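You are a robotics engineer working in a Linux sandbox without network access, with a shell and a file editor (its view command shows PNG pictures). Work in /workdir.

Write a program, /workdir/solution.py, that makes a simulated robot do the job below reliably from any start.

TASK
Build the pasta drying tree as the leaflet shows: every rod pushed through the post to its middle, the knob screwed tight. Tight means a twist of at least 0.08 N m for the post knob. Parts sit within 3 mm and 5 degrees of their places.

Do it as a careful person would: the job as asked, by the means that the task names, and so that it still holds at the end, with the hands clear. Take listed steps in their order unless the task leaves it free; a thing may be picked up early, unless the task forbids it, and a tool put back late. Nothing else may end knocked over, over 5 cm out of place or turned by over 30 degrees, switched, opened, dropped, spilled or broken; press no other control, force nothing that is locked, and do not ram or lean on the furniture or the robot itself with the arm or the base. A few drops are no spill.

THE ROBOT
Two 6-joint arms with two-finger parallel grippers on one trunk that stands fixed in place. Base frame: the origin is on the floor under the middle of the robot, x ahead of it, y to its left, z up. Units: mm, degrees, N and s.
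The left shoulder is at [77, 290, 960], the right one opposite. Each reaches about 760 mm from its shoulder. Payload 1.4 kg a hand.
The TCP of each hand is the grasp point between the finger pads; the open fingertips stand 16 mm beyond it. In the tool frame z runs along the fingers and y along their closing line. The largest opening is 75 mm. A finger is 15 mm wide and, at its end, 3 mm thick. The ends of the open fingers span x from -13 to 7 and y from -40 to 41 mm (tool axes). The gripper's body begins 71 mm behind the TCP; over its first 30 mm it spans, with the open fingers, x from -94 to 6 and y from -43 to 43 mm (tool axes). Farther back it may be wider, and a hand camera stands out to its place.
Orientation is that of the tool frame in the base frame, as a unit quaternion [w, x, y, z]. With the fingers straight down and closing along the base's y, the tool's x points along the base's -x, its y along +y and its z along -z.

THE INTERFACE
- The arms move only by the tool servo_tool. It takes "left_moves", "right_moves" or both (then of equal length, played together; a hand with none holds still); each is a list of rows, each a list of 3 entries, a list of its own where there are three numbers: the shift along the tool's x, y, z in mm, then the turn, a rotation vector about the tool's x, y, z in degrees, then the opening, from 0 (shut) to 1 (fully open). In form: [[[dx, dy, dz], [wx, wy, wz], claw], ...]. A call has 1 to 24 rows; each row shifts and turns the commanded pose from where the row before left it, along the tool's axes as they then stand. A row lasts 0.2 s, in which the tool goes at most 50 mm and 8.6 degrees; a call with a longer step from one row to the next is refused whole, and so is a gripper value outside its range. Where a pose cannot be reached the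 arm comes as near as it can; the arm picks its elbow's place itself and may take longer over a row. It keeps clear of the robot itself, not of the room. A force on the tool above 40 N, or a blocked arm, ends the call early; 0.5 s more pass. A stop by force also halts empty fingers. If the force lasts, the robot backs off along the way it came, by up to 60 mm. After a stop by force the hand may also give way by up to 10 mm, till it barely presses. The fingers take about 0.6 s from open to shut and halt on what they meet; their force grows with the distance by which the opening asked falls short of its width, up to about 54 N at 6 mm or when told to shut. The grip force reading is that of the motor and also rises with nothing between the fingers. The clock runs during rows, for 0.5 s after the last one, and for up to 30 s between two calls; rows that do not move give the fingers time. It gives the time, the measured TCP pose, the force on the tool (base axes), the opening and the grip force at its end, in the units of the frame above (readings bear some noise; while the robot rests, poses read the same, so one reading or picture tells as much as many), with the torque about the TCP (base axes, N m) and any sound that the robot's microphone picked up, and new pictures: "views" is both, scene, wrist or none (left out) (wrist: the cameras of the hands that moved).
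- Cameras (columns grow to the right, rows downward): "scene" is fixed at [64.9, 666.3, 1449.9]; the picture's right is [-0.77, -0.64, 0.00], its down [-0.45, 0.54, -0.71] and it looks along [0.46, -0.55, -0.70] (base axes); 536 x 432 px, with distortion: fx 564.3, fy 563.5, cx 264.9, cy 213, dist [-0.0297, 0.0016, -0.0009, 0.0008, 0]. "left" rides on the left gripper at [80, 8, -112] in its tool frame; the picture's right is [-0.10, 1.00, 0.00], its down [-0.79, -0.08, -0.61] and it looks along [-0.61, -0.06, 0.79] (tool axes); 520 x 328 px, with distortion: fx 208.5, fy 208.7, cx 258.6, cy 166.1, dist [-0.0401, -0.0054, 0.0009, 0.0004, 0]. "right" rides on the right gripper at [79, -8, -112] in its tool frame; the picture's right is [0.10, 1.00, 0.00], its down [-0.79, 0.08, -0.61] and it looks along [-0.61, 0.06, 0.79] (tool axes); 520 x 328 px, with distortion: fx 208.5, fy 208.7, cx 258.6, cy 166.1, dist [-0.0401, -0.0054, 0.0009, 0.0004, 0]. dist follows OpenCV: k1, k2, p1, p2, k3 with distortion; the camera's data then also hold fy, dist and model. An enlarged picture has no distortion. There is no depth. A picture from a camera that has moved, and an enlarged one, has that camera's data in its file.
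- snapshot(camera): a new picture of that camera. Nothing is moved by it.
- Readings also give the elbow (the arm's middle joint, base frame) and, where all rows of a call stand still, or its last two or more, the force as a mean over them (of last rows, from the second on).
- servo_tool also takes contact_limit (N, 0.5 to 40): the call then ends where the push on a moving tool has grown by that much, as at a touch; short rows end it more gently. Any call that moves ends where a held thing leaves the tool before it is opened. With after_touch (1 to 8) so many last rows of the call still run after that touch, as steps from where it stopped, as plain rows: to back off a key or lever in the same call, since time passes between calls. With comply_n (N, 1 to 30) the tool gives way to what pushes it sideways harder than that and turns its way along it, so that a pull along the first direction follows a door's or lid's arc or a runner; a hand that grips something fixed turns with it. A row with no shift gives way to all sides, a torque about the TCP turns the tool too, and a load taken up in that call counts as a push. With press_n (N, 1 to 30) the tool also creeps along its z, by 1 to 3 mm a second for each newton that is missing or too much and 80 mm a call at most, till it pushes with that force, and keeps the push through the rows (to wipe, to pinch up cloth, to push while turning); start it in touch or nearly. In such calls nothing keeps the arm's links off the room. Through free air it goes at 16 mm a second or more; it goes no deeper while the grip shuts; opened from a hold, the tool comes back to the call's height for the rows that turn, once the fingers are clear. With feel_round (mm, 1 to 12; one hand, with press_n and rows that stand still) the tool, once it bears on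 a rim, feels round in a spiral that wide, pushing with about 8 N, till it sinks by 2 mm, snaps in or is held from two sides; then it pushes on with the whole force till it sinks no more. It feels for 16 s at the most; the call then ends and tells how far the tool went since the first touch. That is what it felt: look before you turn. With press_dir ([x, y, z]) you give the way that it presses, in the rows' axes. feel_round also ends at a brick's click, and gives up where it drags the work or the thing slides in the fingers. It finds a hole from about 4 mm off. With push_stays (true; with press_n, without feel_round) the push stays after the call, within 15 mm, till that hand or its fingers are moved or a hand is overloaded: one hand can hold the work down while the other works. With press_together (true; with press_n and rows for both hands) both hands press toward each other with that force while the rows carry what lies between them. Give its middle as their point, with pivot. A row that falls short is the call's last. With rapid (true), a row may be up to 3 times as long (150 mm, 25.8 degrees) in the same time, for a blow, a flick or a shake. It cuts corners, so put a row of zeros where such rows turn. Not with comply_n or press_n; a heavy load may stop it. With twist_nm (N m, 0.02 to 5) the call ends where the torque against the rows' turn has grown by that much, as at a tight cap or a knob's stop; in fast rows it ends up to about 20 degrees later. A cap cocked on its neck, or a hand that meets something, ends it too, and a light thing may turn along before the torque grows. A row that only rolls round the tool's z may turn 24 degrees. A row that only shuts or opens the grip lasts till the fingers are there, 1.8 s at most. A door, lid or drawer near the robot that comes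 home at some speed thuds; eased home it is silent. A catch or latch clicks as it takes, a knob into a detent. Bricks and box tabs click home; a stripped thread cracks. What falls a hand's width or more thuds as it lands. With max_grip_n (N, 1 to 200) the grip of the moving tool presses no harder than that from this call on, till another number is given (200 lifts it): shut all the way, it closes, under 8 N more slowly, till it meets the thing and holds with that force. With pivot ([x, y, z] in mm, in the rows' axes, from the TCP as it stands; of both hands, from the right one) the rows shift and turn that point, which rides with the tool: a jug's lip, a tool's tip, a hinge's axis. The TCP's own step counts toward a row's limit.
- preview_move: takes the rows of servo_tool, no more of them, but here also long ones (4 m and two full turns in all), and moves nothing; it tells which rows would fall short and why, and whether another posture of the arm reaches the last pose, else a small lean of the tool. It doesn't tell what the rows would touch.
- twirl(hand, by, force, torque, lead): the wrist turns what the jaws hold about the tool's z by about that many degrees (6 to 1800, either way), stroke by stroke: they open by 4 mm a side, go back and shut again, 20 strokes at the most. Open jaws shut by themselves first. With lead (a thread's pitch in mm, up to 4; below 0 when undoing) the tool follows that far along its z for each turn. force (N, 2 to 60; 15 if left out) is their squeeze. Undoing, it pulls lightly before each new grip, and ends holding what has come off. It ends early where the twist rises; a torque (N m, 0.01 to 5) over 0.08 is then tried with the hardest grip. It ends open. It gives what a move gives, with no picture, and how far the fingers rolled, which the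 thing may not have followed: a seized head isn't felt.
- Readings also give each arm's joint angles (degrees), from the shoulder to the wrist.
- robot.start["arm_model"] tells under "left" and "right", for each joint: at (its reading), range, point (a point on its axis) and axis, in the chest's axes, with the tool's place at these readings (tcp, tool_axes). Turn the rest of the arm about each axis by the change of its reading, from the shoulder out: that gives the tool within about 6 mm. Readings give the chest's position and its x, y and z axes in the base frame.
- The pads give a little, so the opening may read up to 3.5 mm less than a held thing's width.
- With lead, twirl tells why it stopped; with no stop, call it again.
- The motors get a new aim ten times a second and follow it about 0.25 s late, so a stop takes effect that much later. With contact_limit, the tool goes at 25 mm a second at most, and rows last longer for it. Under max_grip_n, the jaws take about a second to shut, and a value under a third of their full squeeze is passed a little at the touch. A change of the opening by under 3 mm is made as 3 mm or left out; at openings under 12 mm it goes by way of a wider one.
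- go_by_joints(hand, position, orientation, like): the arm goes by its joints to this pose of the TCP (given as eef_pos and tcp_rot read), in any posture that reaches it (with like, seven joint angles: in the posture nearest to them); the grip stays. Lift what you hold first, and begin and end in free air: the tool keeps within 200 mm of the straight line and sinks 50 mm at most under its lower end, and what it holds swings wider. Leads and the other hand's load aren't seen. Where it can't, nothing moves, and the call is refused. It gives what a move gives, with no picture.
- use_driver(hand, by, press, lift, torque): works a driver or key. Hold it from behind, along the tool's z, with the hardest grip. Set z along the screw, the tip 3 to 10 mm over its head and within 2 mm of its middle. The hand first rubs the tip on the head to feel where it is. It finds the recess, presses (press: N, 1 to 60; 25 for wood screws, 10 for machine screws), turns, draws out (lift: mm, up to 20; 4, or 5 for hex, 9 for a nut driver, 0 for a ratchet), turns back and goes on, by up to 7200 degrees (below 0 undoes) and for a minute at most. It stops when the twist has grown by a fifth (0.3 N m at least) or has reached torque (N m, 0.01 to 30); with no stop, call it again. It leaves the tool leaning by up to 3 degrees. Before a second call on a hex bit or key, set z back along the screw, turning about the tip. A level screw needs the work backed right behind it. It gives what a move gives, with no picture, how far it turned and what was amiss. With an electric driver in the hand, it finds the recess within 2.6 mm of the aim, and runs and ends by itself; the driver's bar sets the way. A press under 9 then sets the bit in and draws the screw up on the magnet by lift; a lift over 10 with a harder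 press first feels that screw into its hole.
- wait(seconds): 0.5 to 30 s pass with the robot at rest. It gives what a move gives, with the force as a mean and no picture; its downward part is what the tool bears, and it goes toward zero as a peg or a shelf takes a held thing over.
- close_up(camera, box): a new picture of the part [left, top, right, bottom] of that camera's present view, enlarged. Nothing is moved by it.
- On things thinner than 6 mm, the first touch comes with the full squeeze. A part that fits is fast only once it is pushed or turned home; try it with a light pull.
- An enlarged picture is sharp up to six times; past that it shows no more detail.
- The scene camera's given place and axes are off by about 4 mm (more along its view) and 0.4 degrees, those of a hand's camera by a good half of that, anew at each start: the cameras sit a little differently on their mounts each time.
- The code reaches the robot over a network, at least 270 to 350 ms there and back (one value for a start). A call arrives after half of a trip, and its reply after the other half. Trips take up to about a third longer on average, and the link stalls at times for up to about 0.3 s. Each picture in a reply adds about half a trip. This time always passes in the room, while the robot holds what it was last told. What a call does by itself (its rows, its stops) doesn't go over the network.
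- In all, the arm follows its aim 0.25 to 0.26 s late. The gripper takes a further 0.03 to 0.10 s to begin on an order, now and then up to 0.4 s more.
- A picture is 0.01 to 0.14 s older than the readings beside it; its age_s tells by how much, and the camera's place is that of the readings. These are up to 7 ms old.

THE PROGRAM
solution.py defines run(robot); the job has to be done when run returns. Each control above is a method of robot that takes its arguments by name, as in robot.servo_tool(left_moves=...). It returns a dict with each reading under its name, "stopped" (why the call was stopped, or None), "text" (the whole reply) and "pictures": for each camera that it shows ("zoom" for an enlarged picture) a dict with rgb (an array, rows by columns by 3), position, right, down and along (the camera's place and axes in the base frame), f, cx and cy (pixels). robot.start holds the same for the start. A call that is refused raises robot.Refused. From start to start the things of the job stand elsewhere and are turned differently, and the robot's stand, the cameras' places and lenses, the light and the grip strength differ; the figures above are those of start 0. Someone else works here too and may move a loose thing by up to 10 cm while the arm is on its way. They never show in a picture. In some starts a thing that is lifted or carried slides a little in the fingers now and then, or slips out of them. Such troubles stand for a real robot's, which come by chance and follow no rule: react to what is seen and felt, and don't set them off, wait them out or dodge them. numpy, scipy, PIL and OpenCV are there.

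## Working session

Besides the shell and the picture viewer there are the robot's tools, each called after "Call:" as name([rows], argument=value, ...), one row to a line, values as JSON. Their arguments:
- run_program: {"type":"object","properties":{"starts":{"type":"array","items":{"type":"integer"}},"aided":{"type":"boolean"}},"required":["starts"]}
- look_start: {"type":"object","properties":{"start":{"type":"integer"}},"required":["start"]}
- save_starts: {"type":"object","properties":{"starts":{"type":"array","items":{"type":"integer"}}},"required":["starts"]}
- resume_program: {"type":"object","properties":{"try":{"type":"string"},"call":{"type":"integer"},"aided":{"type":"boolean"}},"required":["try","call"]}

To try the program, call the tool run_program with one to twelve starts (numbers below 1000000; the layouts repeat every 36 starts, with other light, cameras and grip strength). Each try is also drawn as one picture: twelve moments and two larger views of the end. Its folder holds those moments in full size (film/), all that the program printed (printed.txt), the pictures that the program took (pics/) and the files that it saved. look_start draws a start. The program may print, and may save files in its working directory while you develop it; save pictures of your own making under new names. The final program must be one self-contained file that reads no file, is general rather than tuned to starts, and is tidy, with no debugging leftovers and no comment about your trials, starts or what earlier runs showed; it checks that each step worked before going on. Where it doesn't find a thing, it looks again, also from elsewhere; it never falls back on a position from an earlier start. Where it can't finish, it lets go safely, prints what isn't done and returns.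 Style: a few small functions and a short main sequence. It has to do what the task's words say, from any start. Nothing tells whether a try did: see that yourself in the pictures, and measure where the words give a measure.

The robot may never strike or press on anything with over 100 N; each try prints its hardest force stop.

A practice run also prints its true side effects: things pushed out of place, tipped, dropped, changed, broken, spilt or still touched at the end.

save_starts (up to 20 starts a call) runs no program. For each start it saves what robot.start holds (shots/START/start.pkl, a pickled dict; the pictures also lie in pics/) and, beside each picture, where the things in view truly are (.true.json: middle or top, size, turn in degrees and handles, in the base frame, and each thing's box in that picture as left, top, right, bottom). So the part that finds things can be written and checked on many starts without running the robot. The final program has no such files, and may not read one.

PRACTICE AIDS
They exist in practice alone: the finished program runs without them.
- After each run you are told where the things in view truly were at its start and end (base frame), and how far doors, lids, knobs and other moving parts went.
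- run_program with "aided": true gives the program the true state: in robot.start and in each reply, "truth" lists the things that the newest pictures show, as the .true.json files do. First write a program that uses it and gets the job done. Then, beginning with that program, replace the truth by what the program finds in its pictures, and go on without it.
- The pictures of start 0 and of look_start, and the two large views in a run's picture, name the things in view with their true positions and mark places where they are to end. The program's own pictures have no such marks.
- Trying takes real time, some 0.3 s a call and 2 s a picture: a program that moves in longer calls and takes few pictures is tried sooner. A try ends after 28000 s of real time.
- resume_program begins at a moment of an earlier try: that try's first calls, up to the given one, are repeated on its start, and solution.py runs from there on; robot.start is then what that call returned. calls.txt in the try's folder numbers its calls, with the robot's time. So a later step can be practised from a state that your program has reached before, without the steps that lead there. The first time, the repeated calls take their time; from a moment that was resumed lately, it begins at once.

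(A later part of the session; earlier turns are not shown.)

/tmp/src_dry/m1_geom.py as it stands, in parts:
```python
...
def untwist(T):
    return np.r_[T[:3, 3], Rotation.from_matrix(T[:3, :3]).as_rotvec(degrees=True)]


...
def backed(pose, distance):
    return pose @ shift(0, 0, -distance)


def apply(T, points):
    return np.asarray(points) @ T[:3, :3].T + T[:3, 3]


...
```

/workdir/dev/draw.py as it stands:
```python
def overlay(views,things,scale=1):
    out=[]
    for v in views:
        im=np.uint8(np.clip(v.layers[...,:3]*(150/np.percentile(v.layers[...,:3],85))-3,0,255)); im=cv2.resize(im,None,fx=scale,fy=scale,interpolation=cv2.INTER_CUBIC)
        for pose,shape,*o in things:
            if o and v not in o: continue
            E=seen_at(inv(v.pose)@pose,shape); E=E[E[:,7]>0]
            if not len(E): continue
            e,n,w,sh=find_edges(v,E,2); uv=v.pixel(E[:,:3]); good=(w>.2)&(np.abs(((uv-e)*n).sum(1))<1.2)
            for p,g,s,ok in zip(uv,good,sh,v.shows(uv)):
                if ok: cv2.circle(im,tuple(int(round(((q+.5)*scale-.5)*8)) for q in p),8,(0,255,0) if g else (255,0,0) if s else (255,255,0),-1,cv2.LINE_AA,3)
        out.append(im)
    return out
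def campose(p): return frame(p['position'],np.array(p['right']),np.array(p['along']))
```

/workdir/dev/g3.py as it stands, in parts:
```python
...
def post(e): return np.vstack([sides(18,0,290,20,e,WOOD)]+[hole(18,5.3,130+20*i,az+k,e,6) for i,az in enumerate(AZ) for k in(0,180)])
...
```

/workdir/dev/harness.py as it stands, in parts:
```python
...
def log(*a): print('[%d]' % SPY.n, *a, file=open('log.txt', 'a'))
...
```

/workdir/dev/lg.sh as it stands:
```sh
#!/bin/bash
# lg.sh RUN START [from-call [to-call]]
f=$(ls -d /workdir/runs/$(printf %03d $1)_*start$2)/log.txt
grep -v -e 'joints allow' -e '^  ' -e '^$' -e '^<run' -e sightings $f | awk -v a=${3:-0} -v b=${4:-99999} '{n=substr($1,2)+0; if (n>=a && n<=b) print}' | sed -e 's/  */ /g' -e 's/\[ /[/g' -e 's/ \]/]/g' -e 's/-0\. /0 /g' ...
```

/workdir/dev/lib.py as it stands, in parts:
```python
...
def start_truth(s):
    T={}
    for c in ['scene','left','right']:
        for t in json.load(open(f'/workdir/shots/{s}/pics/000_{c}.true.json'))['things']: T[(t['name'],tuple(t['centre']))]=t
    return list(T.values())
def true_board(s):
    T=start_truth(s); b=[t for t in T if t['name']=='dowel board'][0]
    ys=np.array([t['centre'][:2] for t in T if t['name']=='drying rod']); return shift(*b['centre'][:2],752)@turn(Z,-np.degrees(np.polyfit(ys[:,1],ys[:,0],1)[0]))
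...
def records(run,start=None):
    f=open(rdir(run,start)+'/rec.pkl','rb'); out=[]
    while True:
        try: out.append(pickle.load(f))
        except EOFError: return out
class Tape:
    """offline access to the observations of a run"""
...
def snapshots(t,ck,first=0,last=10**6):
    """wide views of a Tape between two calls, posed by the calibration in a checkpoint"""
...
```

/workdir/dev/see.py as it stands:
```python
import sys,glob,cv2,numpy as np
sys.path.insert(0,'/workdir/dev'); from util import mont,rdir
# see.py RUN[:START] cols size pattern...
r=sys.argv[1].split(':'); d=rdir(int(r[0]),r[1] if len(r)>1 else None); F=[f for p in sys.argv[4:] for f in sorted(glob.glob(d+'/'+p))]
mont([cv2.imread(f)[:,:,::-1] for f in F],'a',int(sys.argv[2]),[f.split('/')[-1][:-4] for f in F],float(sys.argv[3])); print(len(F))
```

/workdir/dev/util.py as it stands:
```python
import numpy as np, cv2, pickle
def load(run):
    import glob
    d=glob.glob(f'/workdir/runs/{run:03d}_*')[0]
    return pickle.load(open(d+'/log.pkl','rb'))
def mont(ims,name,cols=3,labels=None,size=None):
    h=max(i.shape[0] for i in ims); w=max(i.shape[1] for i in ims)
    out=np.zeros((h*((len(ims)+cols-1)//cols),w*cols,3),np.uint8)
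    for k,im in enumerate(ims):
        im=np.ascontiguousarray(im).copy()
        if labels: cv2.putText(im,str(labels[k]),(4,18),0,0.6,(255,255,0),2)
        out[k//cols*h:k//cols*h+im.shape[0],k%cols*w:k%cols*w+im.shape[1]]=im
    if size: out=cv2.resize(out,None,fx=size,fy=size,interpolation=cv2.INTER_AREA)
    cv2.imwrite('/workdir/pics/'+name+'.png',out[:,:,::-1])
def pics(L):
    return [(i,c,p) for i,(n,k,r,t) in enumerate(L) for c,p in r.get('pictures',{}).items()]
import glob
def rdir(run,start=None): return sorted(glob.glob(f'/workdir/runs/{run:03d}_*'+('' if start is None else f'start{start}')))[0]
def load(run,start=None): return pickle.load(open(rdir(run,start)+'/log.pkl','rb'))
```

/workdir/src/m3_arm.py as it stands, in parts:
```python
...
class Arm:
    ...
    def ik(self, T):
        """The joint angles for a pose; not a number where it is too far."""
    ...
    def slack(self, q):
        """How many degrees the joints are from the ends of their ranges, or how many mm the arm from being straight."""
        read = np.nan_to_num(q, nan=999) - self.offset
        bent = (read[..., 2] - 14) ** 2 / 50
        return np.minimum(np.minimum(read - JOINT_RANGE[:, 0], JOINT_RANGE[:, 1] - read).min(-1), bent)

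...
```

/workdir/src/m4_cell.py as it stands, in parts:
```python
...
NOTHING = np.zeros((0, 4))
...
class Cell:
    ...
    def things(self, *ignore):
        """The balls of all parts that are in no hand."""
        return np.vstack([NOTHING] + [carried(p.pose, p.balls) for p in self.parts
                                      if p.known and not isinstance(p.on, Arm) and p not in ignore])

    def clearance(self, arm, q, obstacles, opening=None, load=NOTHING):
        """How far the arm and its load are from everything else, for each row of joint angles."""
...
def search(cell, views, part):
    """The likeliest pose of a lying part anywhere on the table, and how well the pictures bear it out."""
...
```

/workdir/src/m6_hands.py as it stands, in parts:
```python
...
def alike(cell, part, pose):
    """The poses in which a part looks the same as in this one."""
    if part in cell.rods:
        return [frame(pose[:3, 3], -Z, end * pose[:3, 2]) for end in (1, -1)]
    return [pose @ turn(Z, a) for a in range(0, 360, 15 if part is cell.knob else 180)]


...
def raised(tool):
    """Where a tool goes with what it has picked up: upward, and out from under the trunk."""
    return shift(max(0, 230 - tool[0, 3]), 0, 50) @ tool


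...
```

View /workdir/pics/a.png

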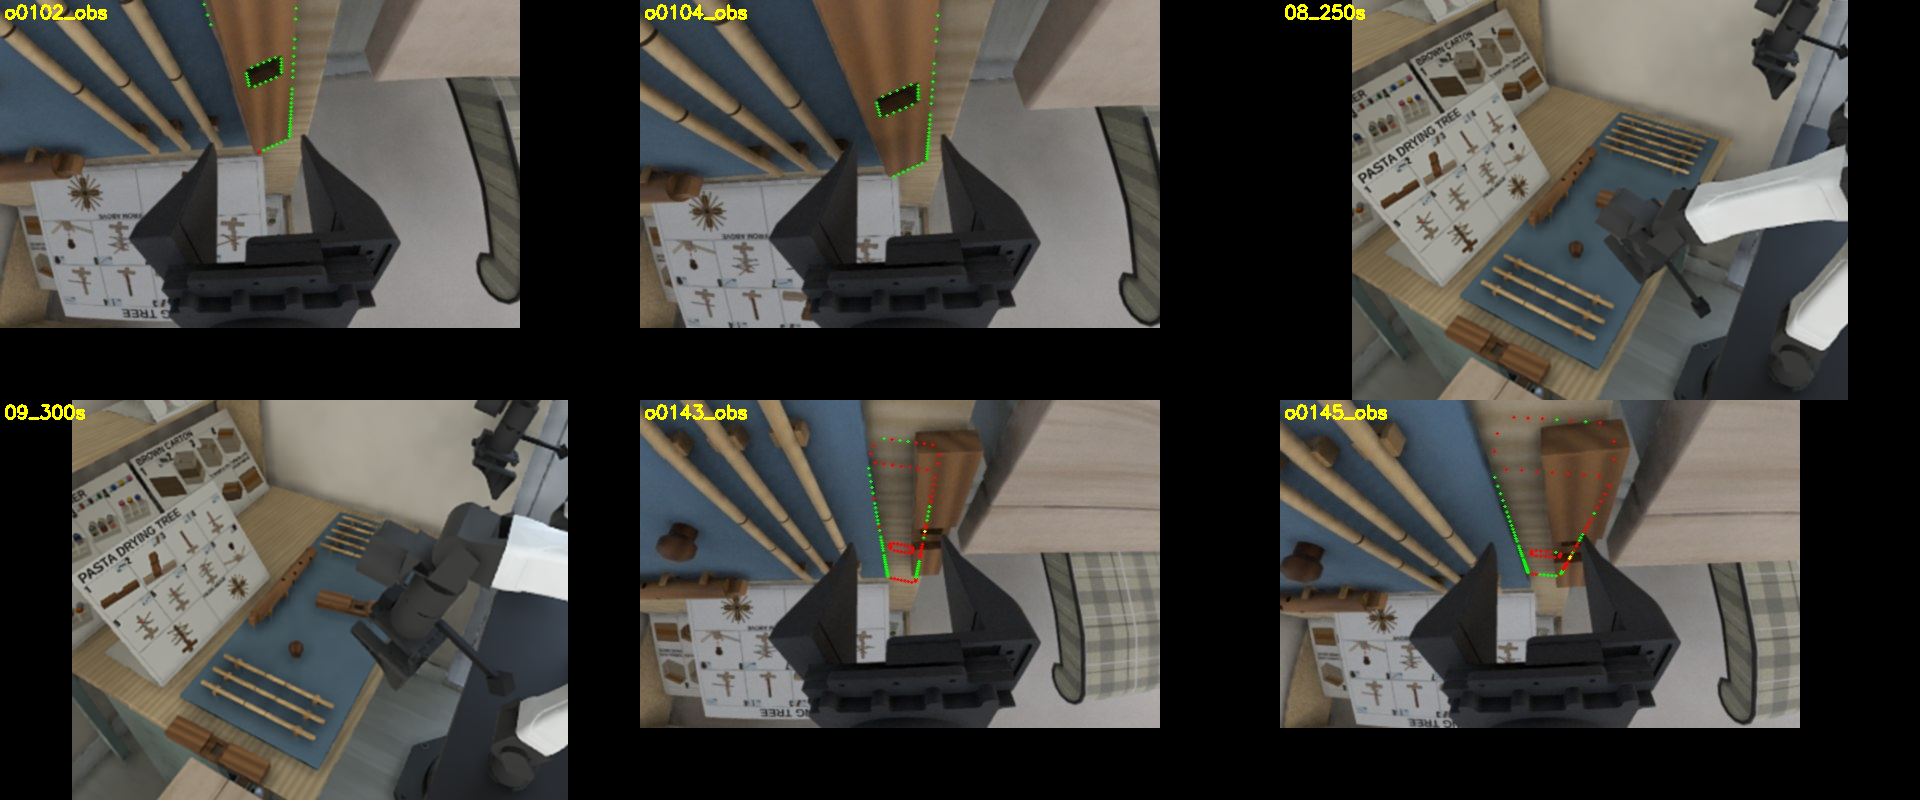

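```bash
cd /workdir; ls shots | sort -n | tr '\n' ' '; python - <<'E'
exec(open('/workdir/dev/lib.py').read())
for s in sorted(int(x) for x in os.listdir('/workdir/shots')):
    T=start_truth(s); B=true_board(s)
    out=[]
    for n in ('lower foot','cross foot','post knob'):
        t=[x for x in T if x['name']==n]
        if t:
            t=t[0]; p=apply(inv(B),t['centre']); out.append('%s (%d,%d,%d) y%d t%d'%(n[:5],*p,t['yaw'],t['tilt']))
    print(s,'B',B[:2,3].round(),' | '.join(out))
E
grep -H "fingers .* 0 4[5-9]" runs/*/log.txt | cut -c1-100
```

```text
0 1 2 3 4 5 6 7 8 9 10 11 12 13 14 15 16 17 18 19 0 B [484.  43.] lower (-72,-15,12) y4 t0 | cross (-36,197,12) y10 t0 | post  (-85,-123,19) y164 t0
1 B [334.  14.] lower (-71,74,12) y-134 t0 | cross (-30,204,12) y-1 t0 | post  (-27,-131,19) y-118 t0
2 B [434.  11.] lower (-76,40,12) y-123 t0 | cross (-69,200,12) y175 t0 | post  (15,-117,19) y-86 t0
3 B [521.  73.] lower (-53,-16,12) y47 t0 | cross (-30,204,12) y0 t0 | post  (29,-153,19) y53 t0
4 B [484. -18.] lower (48,-28,12) y106 t0 | cross (-26,120,12) y-178 t0 | post  (-182,-104,7) y-26 t0
5 B [432.  -9.] lower (-54,77,12) y-10 t0 | cross (-44,182,12) y-167 t0 | post  (-144,-148,19) y71 t0
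6 B [389.  11.] lower (-49,11,12) y-26 t0 | cross (-30,205,12) y0 t0 | post  (54,-130,19) y-154 t0
7 B [ 373. -114.] lower (-29,0,12) y-90 t0 | cross (-30,204,12) y0 t0 | post  (47,-30,19) y65 t0
8 B [486. -23.] lower (-44,75,12) y167 t0 | cross (-8,203,12) y-180 t0 | post  (40,-44,19) y-68 t0
9 B [430. -14.] lower (-3,-43,12) y-69 t0 | cross (-33,138,12) y164 t0 | post  (-112,-106,19) y-18 t0
10 B [372.  40.] lower (-71,23,12) y-179 t0 | cross (-29,205,12) y0 t0 | post  (-106,-82,19) y-46 t0
11 B [432. -24.] lower (-30,0,12) y-90 t0 | cross (-103,104,12) y91 t0 | post  (30,-119,19) y-104 t0
12 B [380. -12.] lower (-14,19,12) y-37 t0 | cross (-29,204,12) y-1 t0 | post  (17,-123,19) y-8 t0
13 B [474. -13.] lower (-111,12,12) y-97 t0 | cross (-29,186,12) y170 t0 | post  (71,-32,19) y30 t0
14 B [379.  28.] lower (-65,14,12) y-84 t0 | cross (-29,205,12) y0 t0 | post  (61,-101,19) y-120 t0
15 B [529.  14.] lower (-49,-64,12) y113 t0 | cross (28,413,8) y-179 t22 | post  (-167,-90,19) y-138 t0
16 B [326. -81.] lower (35,29,12) y-95 t0 | cross (-29,205,12) y1 t0 | post  (-147,-48,19) y119 t0
17 B [437. -53.] lower (-5,116,12) y106 t0 | cross (-125,90,12) y-85 t0 | post  (-14,-150,19) y127 t0
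18 B [478.   6.] lower (-87,-30,12) y62 t0 | cross (-29,204,12) y1 t0 | post  (77,-95,19) y101 t0
19 B [328. -30.] lower (25,42,12) y114 t0 | cross (-29,204,12) y1 t0 | post  (-133,-67,19) y25 t0
runs/035_start15/log.txt:[101]   fingers left 0 48.4
runs/035_start15/log.txt:[115]   fingers left 0 48.7
runs/038_start15/log.txt:[106]   fingers left 0 48.4
```

```bash
cd /workdir; bash dev/lg.sh 38 11 1104 1177 | cut -c1-200; python dev/see.py 38:11 3 1.0 'o1111*' 'o1113*' 'o1126*' 'o113[0-9]*' | tail -1
```

```text
[1104] obs left [-1.3 -1.3 0.3 -0.3 0.3 -0.1] right [1.2 0.5 0 0 0.5 -0.2] post [-0.6 -1 0 0 0 0.2] rod [-0.2 0 -0.2 0.1 0 0] rod [0 0 0.1 0.3 -0.3 0] 135/158 104/113 135/166 131/139 114/145 122/140 [
[1104] post true [374 -22 916] y-43 t0 err [6 0 0] | rod true [373 -23 1025] y25 t45 err [6 1 1] | rod true [374 -22 1046] y-66 t65 err [6 0 0]
[1104] obs left [0 0 0 0 0 0] right [0 0 0 0 0 0] post [0 0 0 0 0 0.3] rod [0.1 0.4 -0.1 0.3 -0.2 0] 137/158 83/116 128/135 97/102 [159, 127, 135, 160, 155, 130, 117]
[1104] post true [374 -22 916] y-43 t0 err [6 0 0] | rod true [374 -22 925] y48 t45 err [6 0 1]
[1104] rod at 150 stray -0.5 +- 0.16 true 0.0
[1104] obs left [0 0 0 0 0 0] right [0 0 0 0 0 0] post [0 0 0 0 0 -0.4] rod [-0.1 0 0 0.1 0 0] 136/158 104/113 130/139 111/145 [153, 109, 134, 147, 152, 116, 109]
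[1104] post true [374 -22 916] y-43 t0 err [6 0 0] | rod true [373 -23 1025] y25 t45 err [6 1 1]
[1104] rod at 250 stray 1.1 +- 0.13 true 1.3
[1104] obs left [0 0 0 0 0 0] right [0 0 0 0 0 0] post [0 0 0 0 0 0.5] rod [0.3 -0.1 0 0.3 -0.4 0] 137/159 176/198 127/135 106/116 [180, 115, 141, 157, 183, 128, 109]
[1104] post true [374 -22 916] y-43 t0 err [6 0 0] | rod true [375 -22 945] y3 t45 err [6 0 1]
[1104] rod at 170 stray -0.9 +- 0.14 true -1.0
[1104] obs left [0 0 0 0 0 0] right [0 0 0 0 0 0] post [0 0 0 0 0 0] rod [0.3 0 -1.2 0.3 -0.3 0] 137/159 159/196 128/135 124/150 [169, 118, 140, 168, 168, 128, 120]
[1104] post true [374 -22 916] y-43 t0 err [6 0 0] | rod true [375 -22 985] y-20 t45 err [6 0 1]
[1104] rod at 210 stray -1.2 +- 0.09 true -0.9
[1104] obs left [0 0 0 0 0 0] right [0 0 0 0 0 0] post [0 0 0 0 0 -0.2] rod [0.1 0 0 0.4 -0.1 0] 137/158 136/167 128/135 123/140 [201, 141, 165, 174, 171, 173, 152]
[1104] post true [374 -22 916] y-43 t0 err [6 0 0] | rod true [374 -22 1046] y-66 t65 err [6 0 0]
[1104] rod at 270 stray 0.1 +- 0.16 true -0.0
[1104] obs left [0 0 0 0 0 0] right [0 0 0 0 0 0] post [0 0 0 0 0 -0.1] rod [0.2 0.2 0 0.6 0.2 0] 136/158 77/108 129/137 124/141 [164, 117, 131, 166, 161, 127, 118]
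[1104] post true [374 -22 916] y-43 t0 err [6 0 0] | rod true [375 -22 905] y137 t45 err [5 0 1]
[1104] rod at 130 stray 0.2 +- 0.10 true 0.7
[1104] obs left [0 0 0 0 0 0] right [0 0 0 0 0 0] post [0 0 0 0 0 -0.5] rod [0.4 0.1 -0.2 0.2 0 0] 131/154 184/241 132/139 131/150 [170, 115, 136, 169, 169, 139, 125]
[1104] post true [374 -22 916] y-43 t0 err [6 0 0] | rod true [375 -22 965] y92 t68 err [5 1 1]
[1104] rod at 190 stray -0.4 +- 0.10 true 0.0
[1104] obs left [0 0 0 0 0 0] right [0 0 0 0 0 0] post [0 0 0 0 0 -0.3] rod [0.3 0.2 -0.1 0.1 -0.1 0] 129/152 140/171 133/141 156/184 [180, 124, 135, 175, 175, 132, 109]
[1104] post true [374 -22 916] y-43 t0 err [6 0 0] | rod true [375 -22 1005] y70 t68 err [5 0 1]
[1104] rod at 230 stray -0.1 +- 0.10 true -0.4
[1104] === checkpoint 14 call 1104 t 1825.8 real 1704 cpu 236
[1104] === STEP 14 screw the knob tight
[1104] fetch knob right 24.1 [0 0 24 0 132 0]
[1111] obs right [7 -11 0.7 -0.4 0.5 -0.2] knob [5.1 32 0 0 0 -6] 24/50 [-8, -7, -2, -4, -1, 1, -8, -4, -3, 8, -6, 0, 0, -5, -8, 6]
[1111] knob true [488 -212 771] y-103 t0 err [-19 102 0]
[1113] obs right [-0.2 -1.5 -0.7 0 0 0] knob [-15.4 -8.5 0 0 0 6.2] 23/45 [0, 9, -4, 12, 11, 10, 12, -15, 9, 10, 12, -11, 0, 3, 2, 0]
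[1113] knob true [488 -212 771] y-103 t0 err [-35 93 0]
[1115] fingers right 0 0.0
[1115] TROUBLE the knob is not in the hand fit_knob:1995 set_knob:1914 fetch:1439 pick:1362 check_grip:1339
[1117] fingers right 19.0 19.0
[1120] candidates knob [57 51 47 47 46 44 43 42]
[1120] search knob [456.3 -120.8 774.6 56 60.8 -72.6] 0.58 True true [488 -212 771] y-103 t0 err [-30 73 8]
[1120] fetch knob right 16.4 [0 0 24 0 132 0]
[1126] obs right [0 0 0 0 0 0] knob [0 0 0 0 0 0] 0/57 [-17, -17, -17, -17, -17, -16, -17, -17, -15, -17, -16, -17, -17, -17, -17, -17]
[1126] TROUBLE the knob is not where it was fit_knob:1995 set_knob:1914 fetch:1439 pick:1353 observe:2164 observe:1213
[1129] candidates knob [53 50 45 44 43 42 41 40]
[1129] search knob [511.5 -216.1 763 -112.4 2.4 138.8] 0.54 True true [488 -212 771] y-103 t0 err [5 -3 -4]
[1129] fetch knob left -47.6 [0 0 24 0 132 0]
[1135] obs right [2.7 -1.2 0.4 0 0.1 0] knob [1.6 1.1 2.3 -0.1 0.6 -0.6] 25/31 [16]
[1135] knob true [488 -212 771] y-103 t0 err [7 -2 -2]
[1137] obs right [0 0.1 -0.1 0 0 0] knob [0.1 -1.7 -0.6 0.1 -0.1 0.5] 19/28 [10]
[1137] knob true [488 -212 771] y-103 t0 err [7 -4 -2]
[1140] fingers right 0 32.5
[1142] obs right [0 0 0 0 0 0] knob [9.2 0.8 0.8 0.6 -1.9 0.4] 15/27 [2, 1, 4, 7]
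[1142] knob true [485 -213 821] y-103 t0 err [2 -2 -9]
[1146] obs right [0 0 0 0 0 0] knob [-0.2 0.1 -0.2 0 0 0] 12/20 [6]
[1146] knob true [497 -188 820] y172 t80 err [2 2 -6]
[1148] fingers right 54 54.3
[1150] obs right [0.2 0.4 0.1 0 0 0] knob [-1.7 -0.8 0 0 0 0] 14/33 [4, 5, 0, 3, 5, 3, 6, 5, 3, -12, 3, 4, -4, 5, 4, -4]
[1150] knob true [496 -187 768] y171 t76 err [1 0 3]
[1150] fetch knob right 24.3 [0 0 24 0 132 0]
[1154] obs right [7.1 3.1 1.4 -0.1 0.3 0] knob [-6.2 12.3 0 0 0 4.2] 26/50 [5, -5, 11, -6, 1, 10, -3, 10, 8, -2, 5, 8, -1, 5, 10, 11]
[1154] knob true [496 -187 768] y171 t76 err [-5 12 3]
[1156] obs right [-0.4 -0.1 -0.4 0 0 0] knob [-0.8 1.3 0 0 0 0] 24/51 [11, -5, 5, 9, 6, 9, 8, -2, 5, 7, 11, 10, 0, 10, 10, 5]
[1156] knob true [496 -187 768] y171 t76 err [-6 13 3]
[1159] said ['stopped in row 3 (right hand): the held thing left the tool; the commanded pose is now the measured one']
[1160] TROUBLE the right arm was stopped: stopped in row 3 (right hand): the held thing left the tool; the commanded pose is now the measured one fit_knob:1995 set_knob:1914 fetch:1439 pick:1358 set_f
[1162] fingers right 19.0 19.0
[1165] fetch knob right 23.5 [0 0 24 0 132 0]
[1170] obs right [0.7 -1.4 3.4 -1.1 -0.6 -0.6] knob [-5.9 14.6 0 0 0 -1.4] 30/58 [-1, 1, 2, -12, -12, 0, 1, 3, 4, 0, 0, -2, 12, 11, 12, -2]
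[1170] knob true [482 -174 768] y-165 t76 err [2 15 3]
[1172] obs right [0.1 0 0.1 0 0 0] knob [0 0.7 0 0 0 0] 14/48 [1, -14, -8, -6, -3, 0, -3, 0, -3, 0, -4, -2, 0, -2, -7, 0]
[1172] TROUBLE the knob is not where it was fit_knob:1995 set_knob:1914 fetch:1439 pick:1355 observe:2164 observe:1213
[1176] candidates knob [57 57 56 56 46 41 40 40]
[1176] search knob [471 -161.9 763 35.2 75.7 -39.9] 0.57 True true [484 -173 768] y-164 t77 err [-1 -3 -2]
[1176] fetch knob right -11.8 [0 0 24 0 132 0]
[1176] TROUBLE the knob cannot be moved fit_knob:1995 set_knob:1914 fetch:1450 set_aside:1410
5
```

View /workdir/pics/a.png

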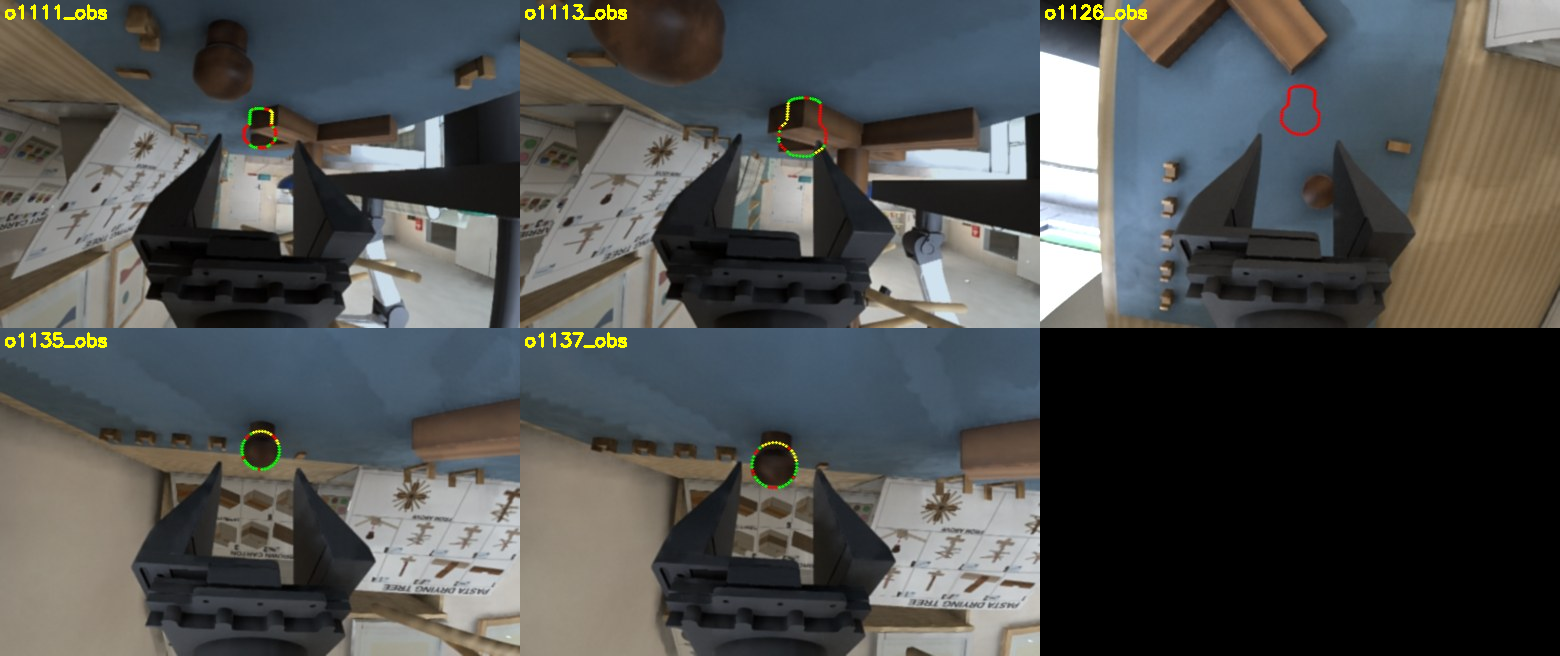

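```bash
cd /workdir; grep -H "TROUBLE" runs/03[58]*/log.txt | sed -e 's/runs\/0//' -e 's/\/log.txt:/ /' -e 's/TROUBLE //' -e 's/:[0-9]\{3,4\}//g' | awk '{k=$1; $2=""; if ($0!=p) print; p=$0}' | grep -v "cannot be moved" | cut -c1-150; python - <<'E'
import re,glob,collections,numpy as np
S=collections.defaultdict(list)
for f in glob.glob('/workdir/runs/038*/log.txt'):
    L=open(f).read().split('\n')
    for a,b in zip(L,L[1:]):
        m=re.match(r'\[(\d+)\]\s+obs (left|right) \[[^\]]*\] (\w+) +\[[^\]]*\] (\d+)/(\d+) \[',a)
        t=re.search(r'true \[ *(\d+) +(-?\d+) +(\d+)\]',b)
        if m and t and int(t.group(3))<785: S[m.group(3)].append((round(int(m.group(4))/max(1,int(m.group(5))),2),int(m.group(5)),f.split('/')[-2][9:],int(m.group(1))))
for k,v in S.items(): print(k,len(v),sorted(v)[:14], 'median',np.median([x[0] for x in v]))
E
```

```text
35_start1  the post is not where it was fit_rod centre push stroke see observe observe
35_start1  the right arm was stopped: stopped in row 21 (right hand): the held thing left the tool; the commanded pose is now the measured one fit_kno
35_start12  the left arm was stopped: stopped in row 5 (left hand): the held thing left the tool; the commanded pose is now the measured one lay_lower
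35_start12  the right arm was stopped: stopped in row 8 (right hand): the held thing left the tool; the commanded pose is now the measured one fit_rod
35_start15  the cross foot is not in the hand mount_cross_foot slot_in fetch set_aside pick check_grip
35_start15  the cross foot cannot be brought to its place mount_cross_foot slot_in fetch
35_start15  the left arm was stopped: stopped in row 4 (left hand): the held thing left the tool; the commanded pose is now the measured one mount_cro
35_start15  the cross foot cannot be brought to its place mount_cross_foot slot_in fetch
35_start16  the knob does not get tight fit_knob tighten_knob
35_start16  the right arm was stopped: stopped in row 21 (right hand): the held thing left the tool; the commanded pose is now the measured one fit_kn
35_start16  the knob does not get tight fit_knob tighten_knob
35_start16  the right arm was stopped: stopped in row 9 (right hand): the held thing left the tool; the commanded pose is now the measured one fit_kno
35_start16  the post is not where it was fit_knob tighten_knob reach_top see_tree observe observe
35_start16  the rod is not where it was fit_knob tighten_knob turned see_tree observe observe
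35_start19  the knob does not get tight fit_knob tighten_knob
35_start19  the rod is not where it was fit_knob tighten_knob turned see_tree observe observe
35_start19  the right arm was stopped: stopped in row 9 (right hand): the held thing left the tool; the commanded pose is now the measured one fit_kno
35_start19  the knob does not get tight fit_knob tighten_knob
35_start19  the post is not where it was fit_knob tighten_knob reach_top see_tree observe observe
35_start19  the knob does not get tight fit_knob tighten_knob
35_start3  the lower foot is not where it was lay_lower_foot fetch pick observe observe
35_start3  out of the right arm's reach fit_knob set_knob glide straight
35_start3  the knob does not get tight fit_knob tighten_knob
35_start7  the post cannot be lined up stand_post slot_in line_up
35_start7  the post does not go in stand_post slot_in seat
35_start7  the knob does not get tight fit_knob tighten_knob
35_start7  the right arm was stopped: stopped in row 10 (right hand): the held thing left the tool; the commanded pose is now the measured one fit_kno
35_start7  the knob does not get tight fit_knob tighten_knob
35_start7  the right arm was stopped: stopped in row 11 (right hand): the held thing left the tool; the commanded pose is now the measured one fit_kno
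35_start7  the post is not where it was fit_knob tighten_knob reach_top see_tree observe observe
35_start7  the knob does not get tight fit_knob tighten_knob
38_start0  the rod does not go into its hole fit_rod thread_rod
38_start11  the post is not where it was fit_rod thread_rod line_up see observe observe
38_start11  the knob is not in the hand fit_knob set_knob fetch pick check_grip
38_start11  the knob is not where it was fit_knob set_knob fetch pick observe observe
38_start11  the right arm was stopped: stopped in row 3 (right hand): the held thing left the tool; the commanded pose is now the measured one fit_kno
38_start11  the knob is not where it was fit_knob set_knob fetch pick observe observe
38_start12  the rod is not where it was fit_rod centre push stroke see observe observe
38_start15  the lower foot is not where it was lay_lower_foot fetch pick observe observe
38_start15  the cross foot is not in the hand mount_cross_foot slot_in fetch pick check_grip
38_start15  the cross foot is not in the hand mount_cross_foot slot_in fetch set_aside pick check_grip
38_start5  the board was not found survey calibrate_on
38_start5  the lower foot is not where it was lay_lower_foot fetch pick observe observe
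38_start5  the rods do not stay at their middles true_rods
38_start8  the right arm was stopped: stopped in row 8 (right hand): the held thing left the tool; the commanded pose is now the measured one fit_rod 
38_start8  no free way for the right arm fit_knob set_knob fetch pick travel route route
38_start9  the post cannot be lined up stand_post slot_in line_up
knob 56 [(0.42, 33, '11', 1150), (0.47, 51, '11', 1156), (0.48, 50, '11', 1111), (0.51, 45, '11', 1113), (0.52, 50, '11', 1154), (0.52, 58, '11', 1170), (0.68, 28, '11', 1137), (0.75, 56, '12', 1269), (0.78, 55, '12', 1267), (0.81, 31, '11', 1135), (0.81, 57, '8', 61), (0.83, 53, '9', 61), (0.83, 53, '9', 63), (0.84, 43, '6', 61)] median 0.93
lower 36 [(0.65, 84, '5', 142), (0.73, 89, '12', 94), (0.79, 90, '6', 82), (0.81, 89, '13', 80), (0.84, 110, '14', 82), (0.85, 88, '11', 82), (0.86, 90, '6', 94), (0.87, 90, '5', 131), (0.89, 88, '0', 79), (0.89, 116, '15', 86), (0.89, 118, '8', 78), (0.9, 88, '12', 82), (0.91, 112, '9', 81), (0.92, 93, '6', 80)] median 0.93
cross 29 [(0.46, 112, '15', 143), (0.47, 111, '15', 145), (0.84, 75, '11', 63), (0.95, 74, '2', 100), (0.95, 76, '2', 98), (0.95, 76, '8', 96), (0.96, 76, '13', 97), (0.96, 76, '13', 99), (0.96, 76, '8', 98), (0.97, 76, '10', 99), (0.97, 78, '9', 97), (0.98, 52, '15', 102), (0.99, 78, '9', 95), (0.99, 79, '11', 61)] median 1.0
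post 22 [(0.63, 178, '11', 147), (0.65, 139, '11', 149), (0.67, 98, '12', 142), (0.76, 128, '12', 140), (0.86, 100, '6', 144), (0.86, 132, '6', 142), (0.86, 137, '14', 141), (0.87, 133, '13', 142), (0.9, 115, '8', 139), (0.91, 102, '10', 140), (0.91, 141, '8', 137), (0.91, 144, '5', 191), (0.93, 102, '13', 144), (0.93, 104, '14', 143)] median 0.91
rod 176 [(0.86, 120, '12', 1057), (0.87, 163, '5', 232), (0.88, 154, '11', 197), (0.89, 104, '11', 982), (0.89, 152, '11', 403), (0.89, 161, '9', 420), (0.9, 126, '14', 210), (0.9, 142, '8', 843), (0.9, 152, '12', 398), (0.9, 160, '11', 735), (0.9, 161, '9', 809), (0.9, 163, '0', 593), (0.91, 117, '11', 405), (0.91, 124, '10', 608)] median 0.94
```

```bash
cd /workdir; cat > dev/jumps.py <<'E'
# jumps.py RUN [starts]: things that jumped while no hand was near
exec(open('/workdir/dev/lib.py').read())
run=int(sys.argv[1])
for d in sorted(glob.glob('/workdir/runs/%03d_*'%run)):
    s=d.split('start')[-1]
    if len(sys.argv)>2 and s not in sys.argv[2:]: continue
    R=[r for r in records(run,s) if r[0]=='call']; last={}; near={}; hands=None; out=[]
    for _,n,name,args,r in R:
        if 'left_eef_pos' in r: hands=np.array([r['left_eef_pos'],r['right_eef_pos']]); tt=r['t']
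        if hands is None: continue
        for k,(c,_n) in last.items():
            if norm(hands-c,axis=1).min()<130: near[k]=n
        for t in r.get('truth',[]):
            if t['name'] in('drying rod',): continue
            k=t['name']; c=np.array(t['centre'])
            if k in last and norm(c-last[k][0])>15 and (near.get(k,-9)<last[k][1]-1 or abs(c[2]-last[k][0][2])<2 and c[2]<785 and last[k][1]>n-2 and norm(c-last[k][0])>40): out.append('%s %d-%d t%d %s->%s'%(k,last[k][1],n,tt,last[k][0].astype(int),c.astype(int)))
            last[k]=c,n
    print(s,out[:4])
E
python dev/jumps.py 38; python dev/jumps.py 35
```

```text
0 []
10 []
11 ['lower foot 260-261 t493 [396  -1 764]->[387 -21 764]', 'cross foot 260-261 t493 [396  -1 764]->[387 -21 764]', 'post knob 1108-1109 t1848 [ 462 -143  771]->[ 488 -212  771]']
12 []
13 ['apple 37-37 t72 [248 704 827]->[174 724 891]', 'apple 37-38 t77 [174 724 891]->[248 704 827]', 'apple 38-38 t77 [248 704 827]->[174 724 891]', 'apple 38-39 t78 [174 724 891]->[248 704 827]']
14 ['lower foot 965-966 t1751 [362  -2 764]->[360  15 764]', 'cross foot 965-966 t1751 [362  -1 764]->[360  16 764]', 'drilled post 965-966 t1751 [361   6 917]->[360  30 917]', 'drilled post 969-970 t1760 [361  30 917]->[358  12 916]']
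15 ['lower foot 75-76 t182 [481 -51 764]->[551  -5 764]']
2 []
5 ['lower foot 118-119 t285 [377  68 764]->[360  12 764]']
6 []
8 ['apple 37-37 t74 [248 704 827]->[174 724 891]', 'apple 37-38 t79 [174 724 891]->[248 704 827]', 'apple 38-38 t79 [248 704 827]->[174 724 891]', 'apple 38-39 t80 [174 724 891]->[248 704 827]']
9 []
1 ['lower foot 705-706 t1187 [312  -8 764]->[305  10 764]', 'cross foot 705-706 t1187 [312  -7 764]->[305  10 764]']
12 []
15 []
16 ['apple 39-40 t80 [ 98 654 827]->[ 24 674 891]', 'apple 43-44 t89 [ 24 674 891]->[ 98 654 827]', 'apple 46-86 t195 [ 98 654 827]->[ 24 674 891]', 'apple 92-628 t1021 [ 24 674 891]->[ 98 654 827]']
19 ['drilled post 989-990 t1634 [311  18 917]->[317   4 916]']
3 ['lower foot 55-56 t148 [467  57 764]->[495  -1 764]']
4 ['apple 37-37 t75 [248 704 827]->[174 724 891]', 'apple 37-38 t80 [174 724 891]->[248 704 827]', 'apple 38-38 t80 [248 704 827]->[174 724 891]', 'apple 38-39 t81 [174 724 891]->[248 704 827]']
7 []
```

```bash
cd /workdir; bash dev/lg.sh 38 10 | grep -e choose -e "fetch" -e site -e "reach_top" | cut -c1-230 | head -34; bash dev/lg.sh 38 10 | grep -A2 -e "fetch rod" | grep true | cut -c1-80
```

```text
[58] === STEP 1 choose the site
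[58] site [369.8 11.2 764 0 0 84] 30.202858922403692 21.0 [26 30]
[74] fetch lower foot right 26.2 [45 0 9 0 165 0]
[94] fetch cross foot left 29.7 [45 0 9 0 150 0]
[133] fetch post left 20.5 [7.3 2.4 70.3 135 21.4 -99.9]
[194] choose [(4, 0), (4, 0), (-8, 0), (-8, 0), (4, -6), (4, -6), (-13, -6), (-13, -6), (-11, 6), (-11, 6), (-13, 6), (-13, 6), (9, -12), (9, -12), (-15, -12), (-15, -12), (-11, 12), (-11, 12), (-3, 12), (-3, 12), (13, -18), (13, 
[194] reach_top left -25 -36 32.5
[207] fetch rod left 22.9 [-7 0 80 127.3 0 127.3]
[305] choose [(18, 0), (18, 0), (18, -6), (18, -6), (16, -12), (16, -12), (15, -18), (15, -18), (14, -24), (14, -24), (9, -30), (9, -30), (4, -36), (4, -36), (-2, -42), (-2, -42), (-6, -54), (-6, -54), (-1, -60), (-1, -60), (2, -6
[305] fetch rod right 17.7 [-7 0 80 127.3 0 127.3]
[378] choose [(-11, 0), (-11, 0), (4, 0), (4, 0), (4, 6), (4, 6), (-1, -12), (-1, -12), (-1, 12), (9, 12), (4, -18), (4, -18), (12, 18), (9, -24), (9, -24), (14, 24), (12, -30), (12, -30), (15, 30), (13, -36), (13, -36), (15, 36),
[378] reach_top left -65 36 32.5
[394] fetch rod right 22.7 [-7 0 80 127.3 0 127.3]
[480] choose [(23, 0), (23, 0), (17, -6), (17, -6), (18, 6), (18, 6), (17, 12), (17, 12), (15, 18), (15, 18), (14, 24), (14, 24), (9, 30), (9, 30), (4, 36), (4, 36), (-2, 42), (-2, 42), (-6, 48), (-6, 48), (-4, 54), (-4, 54), (-2,
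[480] fetch rod left 23.1 [-7 0 80 127.3 0 127.3]
[586] choose [(13, 0), (13, 0), (4, -6), (4, -6), (12, 6), (12, 6), (1, -12), (1, -12), (15, 12), (15, 12), (-1, -18), (16, 18), (16, 18), (1, -24), (16, 24), (16, 24), (5, -30), (16, 30), (16, 30), (9, -36), (15, 36), (15, 36), (
[586] reach_top left -60 24 32.5
[601] fetch rod right 22.6 [-7 0 80 127.3 0 127.3]
[694] choose [(23, 0), (17, -6), (18, 6), (17, 12), (16, 18), (14, 24), (12, 30), (8, 36), (4, 42), (0, 48), (-6, 54), (-7, 54), (-3, 60), (-7, -66), (6, -66), (2, 66), (-16, -72), (12, -72), (5, 72), (-10, -78), (12, -78), (7, 78
[694] fetch rod left 23.1 [-7 0 80 127.3 0 127.3]
[845] choose [(13, -18), (16, -24), (16, -30), (15, -36), (-13, 36), (14, -42), (12, -48), (11, -54), (7, -60), (3, -66), (-6, -66), (-1, -72), (-7, -78)]
[845] reach_top left -35 -24 32.5
[858] fetch rod right 22.1 [-7 0 80 127.3 0 127.3]
[987] choose [(-2, 42), (-18, 48)]
[987] reach_top left -65 42 32.5
[1000] fetch rod right -29.6 [-6.8 0 78.2 109.6 0 142.8]
[1000] TROUBLE the rod cannot be moved fit_rod:1827 thread_rod:1725 fetch:1450 set_aside:1410
[1003] choose [(-19, 0), (-5, 12)]
[1003] reach_top left -50 12 32.5
[1016] fetch rod right -1.3 [-6.8 0 78.2 109.6 0 142.8]
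[1016] TROUBLE the rod cannot be moved fit_rod:1827 thread_rod:1725 fetch:1450 set_aside:1410
[1019] choose [(-11, 0)]
[1019] fetch rod right -1.3 [-6.8 0 78.2 109.6 0 142.8]
[1019] TROUBLE the rod cannot be moved fit_rod:1827 thread_rod:1725 fetch:1450 set_aside:1410
[210] rod true [370 315 765] y0 t0 err [2 1 0]
[311] rod true [374 -195 765] y0 t0 err [2 2 0]
[399] rod true [374 -235 765] y0 t0 err [2 1 0]
[486] rod true [370 355 765] y0 t0 err [1 1 0]
[606] rod true [375 -315 765] y0 t0 err [0 1 0]
[700] rod true [369 395 765] y0 t0 err [1 2 0]
[863] rod true [375 -275 765] y0 t0 err [0 1 0]
```

```bash
cd /workdir; sed -n 90,140p dev/harness.py; cat dev/mk.sh; cat dev/dry.py | head -70
```

```text
    if ' ' in path:
        def miss(p):
            arms = pickle.load(open('/workdir/runs/' + p, 'rb'))[2][0]
            return sum(norm(a['as_read'][:3, 3] - robot.start[a['name'] + '_eef_pos']) for a in arms)
        path = min(path.split(), key=miss); print('resumed', path)
    n, first, state, extra = pickle.load(open('/workdir/runs/' + path, 'rb'))
    spy = Spy(robot, n); spy.__dict__.update(start=first, first=first); cell = Cell(spy); unsnap(cell, state)
    record('start', first)
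    return cell, extra
def fresh(robot):
    record('start', robot.start)
    return Cell(Spy(robot))
def guarded(f):
    def run(robot):
        try: f(robot)
        except Exception: log('CRASH', traceback.format_exc())
    return run
def go(robot, resume=None, last=99):
    cell, x = restore(robot, resume) if resume else (fresh(robot), dict(step=0))
    for k, (name, step) in list(enumerate(STEPS))[x['step']:last + 1]:
        checkpoint(cell, str(k), step=k); log('=== STEP', k, name)
        if not attempt(cell, step):
            log('=== FAILED', name); print('FAILED', name); break
    else:
        checkpoint(cell, str(k + 1), step=k + 1); log('=== DONE')
    withdraw(cell)
#!/bin/bash
# mk.sh 'resume=..., last=...' [experiment.py] : sources + harness -> solution.py
cd /workdir; cat src/m*.py dev/draw.py dev/harness.py > solution.py
if [ -n "$2" ]; then cat dev/$2 >> solution.py; else printf '@guarded\ndef run(robot): go(robot, %s)\n' "$1" >> solution.py; fi
python3 -c "import ast;ast.parse(open('solution.py').read())" && wc -l solution.py
# kinematic dry run of the planner: dry.py START...
exec(open('/workdir/dev/lib.py').read())
import time
VERB='-v' in sys.argv
def log(*a):
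    if a[0]=='TROUBLE': print(a[1],[l.split(' in ')[-1] for l in a[2].split(chr(10)) if 'File' in l])
    elif VERB: print(*a)
def play(self,path,**k):
    path=np.asarray(path); cell=CELL_; 
    if self.slack(path).min()<0: print('   slack',self.name,self.slack(path).min().round(1),traceback.extract_stack(limit=3)[0].name)
    other=self.partner.bulk(); g=min(gap(self.balls(q,load=self.load),other) for q in path[::3])
    if g<8: print('   near partner',round(g),[(f.name,f.lineno) for f in traceback.extract_stack(limit=4)[:2]],self.tool[:3,3],self.partner.tool[:3,3])
    self.goal=self.q_read=path[-1]-self.offset; STAT['rows']+=len(path); STAT['calls']+=1
Arm.play=play; Arm.confirm=lambda s:None; Arm.look=lambda s,at=None:STAT.update(pics=STAT['pics']+1)
def set_fingers(s,o,**k):
    s.opening=o; s.width=o; s.goal=s.q_read
    if o==0: s.width=min((p for p in CELL_.parts if p.known),key=lambda p:gap(carried(p.pose,p.balls),np.r_[s.tool[:3,3],0][None])).width-1
Arm.set_fingers=set_fingers
def observe(cell,views,*parts,guesses=()):
    if cell.knob.on is cell.post and cell.post in parts and len(views)==1 and DOWN and any(a.opening==0 for a in cell.arms): cell.post.lies=cell.post.lies@turn(Z,-10)
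    if cell.knob in parts and cell.knob.on is cell.post:
        cell.knob.lies=shift(0,0,POST_TOP); DOWN.append(1)
    return np.zeros(6)
_seat=Joint.seat
def seat(s,play): _seat(s,play); s.arm.glide(s.tool_at(s.depth))
Joint.seat=seat
_w=watch
def watch(cell,arm,tools,o,place,wanted,k):
    _w(cell,arm,tools,o,place,wanted,k); e=arm.partner; v=(e.tool@e.camera)[:3,3]-place
    STAT['eye'].append('%d/%d'%(norm(v),np.degrees(np.arccos(max(unit(np.array(wanted,float))@unit(v))))))
_tt=turn_tree
def turn_tree(cell,angle): STAT['turns'].append(angle); _tt(cell,angle)
_sa=set_aside
def set_aside(cell,part,*a): STAT["aside"].append(part.name); log("aside from",part.pose[:3,3],[(u.arm.name,int(u.merit)) for u in (a[1] if len(a)>1 else [])][:4]); _sa(cell,part,*a); log("  to",part.pose[:3,3])
_f=fetch
def fetch(cell,part,g,goals):
    goal=_f(cell,part,g,goals); a=part.on
    STAT['merits'].append('%s%d'%(a.name[0],uses_of(cell,part,g,[goal])[0].merit)); return goal
_r=Cell.route
def route(self,arm,goal,margin=22):
    try: return _r(self,arm,goal,margin)
    except Trouble:
        print('   q',arm.q,goal,arm.tool[:3,3],arm.fk(goal)[:3,3],'partner',arm.partner.tool[:3,3])
        for q in (arm.q,goal): print('   room',*[self.clearance(arm,q,ob,load=l) for l in (NOTHING,arm.load) for ob in (NOTHING,self.things(),arm.partner.bulk())])
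        raise
Cell.route=route
for s in [int(a) for a in sys.argv[1:] if a!='-v']:
    DOWN=[]; t0=time.time(); STAT=dict(rows=0,calls=0,pics=0,turns=[],aside=[],merits=[],eye=[])
    cell=CELL_=Cell(Spy(Still(pickle.load(open(f'/workdir/shots/{s}/start.pkl','rb'))))); SPY.truth=[]
    cell.board=true_board(s); x,y=cell.board[:2,3]
    cell.post.put(cell.board @ CRADLE)
    for rod, place in zip(cell.rods, RACK): rod.put(cell.board @ place)
    T={t['name']:t for t in start_truth(s)}
    for p,n in ((cell.lower,'lower foot'),(cell.cross,'cross foot'),(cell.knob,'post knob')):
        t=T.get(n,dict(centre=[x-100,y-100,771],yaw=0)); p.put(shift(t['centre'])@turn(Z,t['yaw'])@turn(X,22*(s==15 and p is cell.cross))@shift(0,0,-19*(p is cell.knob)))
    for name,step in STEPS[1:]:
        log('==',name)
        if not attempt(cell,step): print('FAILED',name); break
    withdraw(cell)
    print(s,cell.board[:2,3].round(),untwist(cell.site)[[0,1,5]].round(),int(time.time()-t0),'s',*[' '.join(map(str,STAT[k]))+' |' for k in ('turns','aside','merits','eye')],flush=True)
```

```bash
cd /workdir; cat > /tmp/a.py <<'E'
exec(open('/workdir/dev/lib.py').read())
t=Tape(38,10)
for ck in (5,6,8,12):
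    c,_=snapshots(t,ck,0,0)
    print('ck',ck,'post',untwist(c.post.pose),'knob',c.knob.pose[:3,3])
    for rod in c.rods:
        if rod.on is None and rod.pose[1,3]<0 and rod.pose[1,3]>-200:
            a=c.right; ob=c.things(rod)
            for pose in alike(c,rod,rod.pose):
                out=[]
                for g in rod.grasps:
                    tool=pose@g; q=np.array([a.ik(T) for T in (tool,backed(tool,60),raised(tool))])
                    out.append('%d/%d/%d'%(a.slack(q).min(), c.clearance(a,np.nan_to_num(q),ob,28).min(), c.clearance(a,np.nan_to_num(q),NOTHING,28).min()))
                print('  ',rod.pose[:2,3],(pose@g)[:3,3],out)
E
python /tmp/a.py
```

```text
ck 5 post [368.1   9.5 776.   -0.   -0.   84.8] knob [230.  151.9 752. ]
   [ 375.2 -153.8] [ 458.7 -153.6  771.1] ['-37/8/8', '-39/9/9', '-43/9/9', '-913/-154/-154']
   [ 375.2 -153.8] [ 291.7 -154.   771.1] ['25/8/8', '42/9/9', '35/-17/-17', '22/-22/-22']
   [ 375.3 -193.8] [ 458.8 -193.6  771.1] ['-43/8/8', '-45/8/8', '-48/9/9', '-51/-20/-20']
   [ 375.3 -193.8] [ 291.8 -194.   771.1] ['27/8/8', '43/9/9', '30/-17/-17', '16/-22/-22']
ck 6 post [371.   11.6 776.    0.   -0.   51.8] knob [230.  151.9 752. ]
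   [ 375.2 -153.8] [ 458.7 -153.6  771.1] ['-37/8/8', '-39/9/9', '-43/9/9', '-913/-156/-156']
   [ 375.2 -153.8] [ 291.7 -154.   771.1] ['25/8/8', '42/8/8', '35/-17/-17', '22/-22/-22']
   [ 375.3 -193.8] [ 458.8 -193.6  771.1] ['-43/8/8', '-45/9/9', '-48/9/9', '-50/-20/-20']
   [ 375.3 -193.8] [ 291.8 -194.   771.1] ['26/8/8', '43/9/9', '30/-17/-17', '16/-22/-22']
ck 8 post [367.8  11.9 776.   -0.   -0.   86.8] knob [230.  151.9 752. ]
   [ 375.2 -153.8] [ 458.7 -153.6  771.1] ['-37/-17/8', '-39/-7/9', '-43/9/9', '-46/-20/-20']
   [ 375.2 -153.8] [ 291.7 -154.   771.1] ['26/-18/8', '42/-18/9', '35/-17/-17', '22/-22/-22']
ck 12 post [364.7  12.9 776.    0.    0.   85.8] knob [230.  151.9 752. ]
   [ 375.2 -153.8] [ 458.7 -153.6  771.1] ['-36/-25/8', '-38/-6/9', '-42/9/9', '-46/-20/-20']
   [ 375.2 -153.8] [ 291.7 -154.   771.1] ['27/-18/8', '43/-19/9', '35/-17/-17', '22/-22/-22']
```

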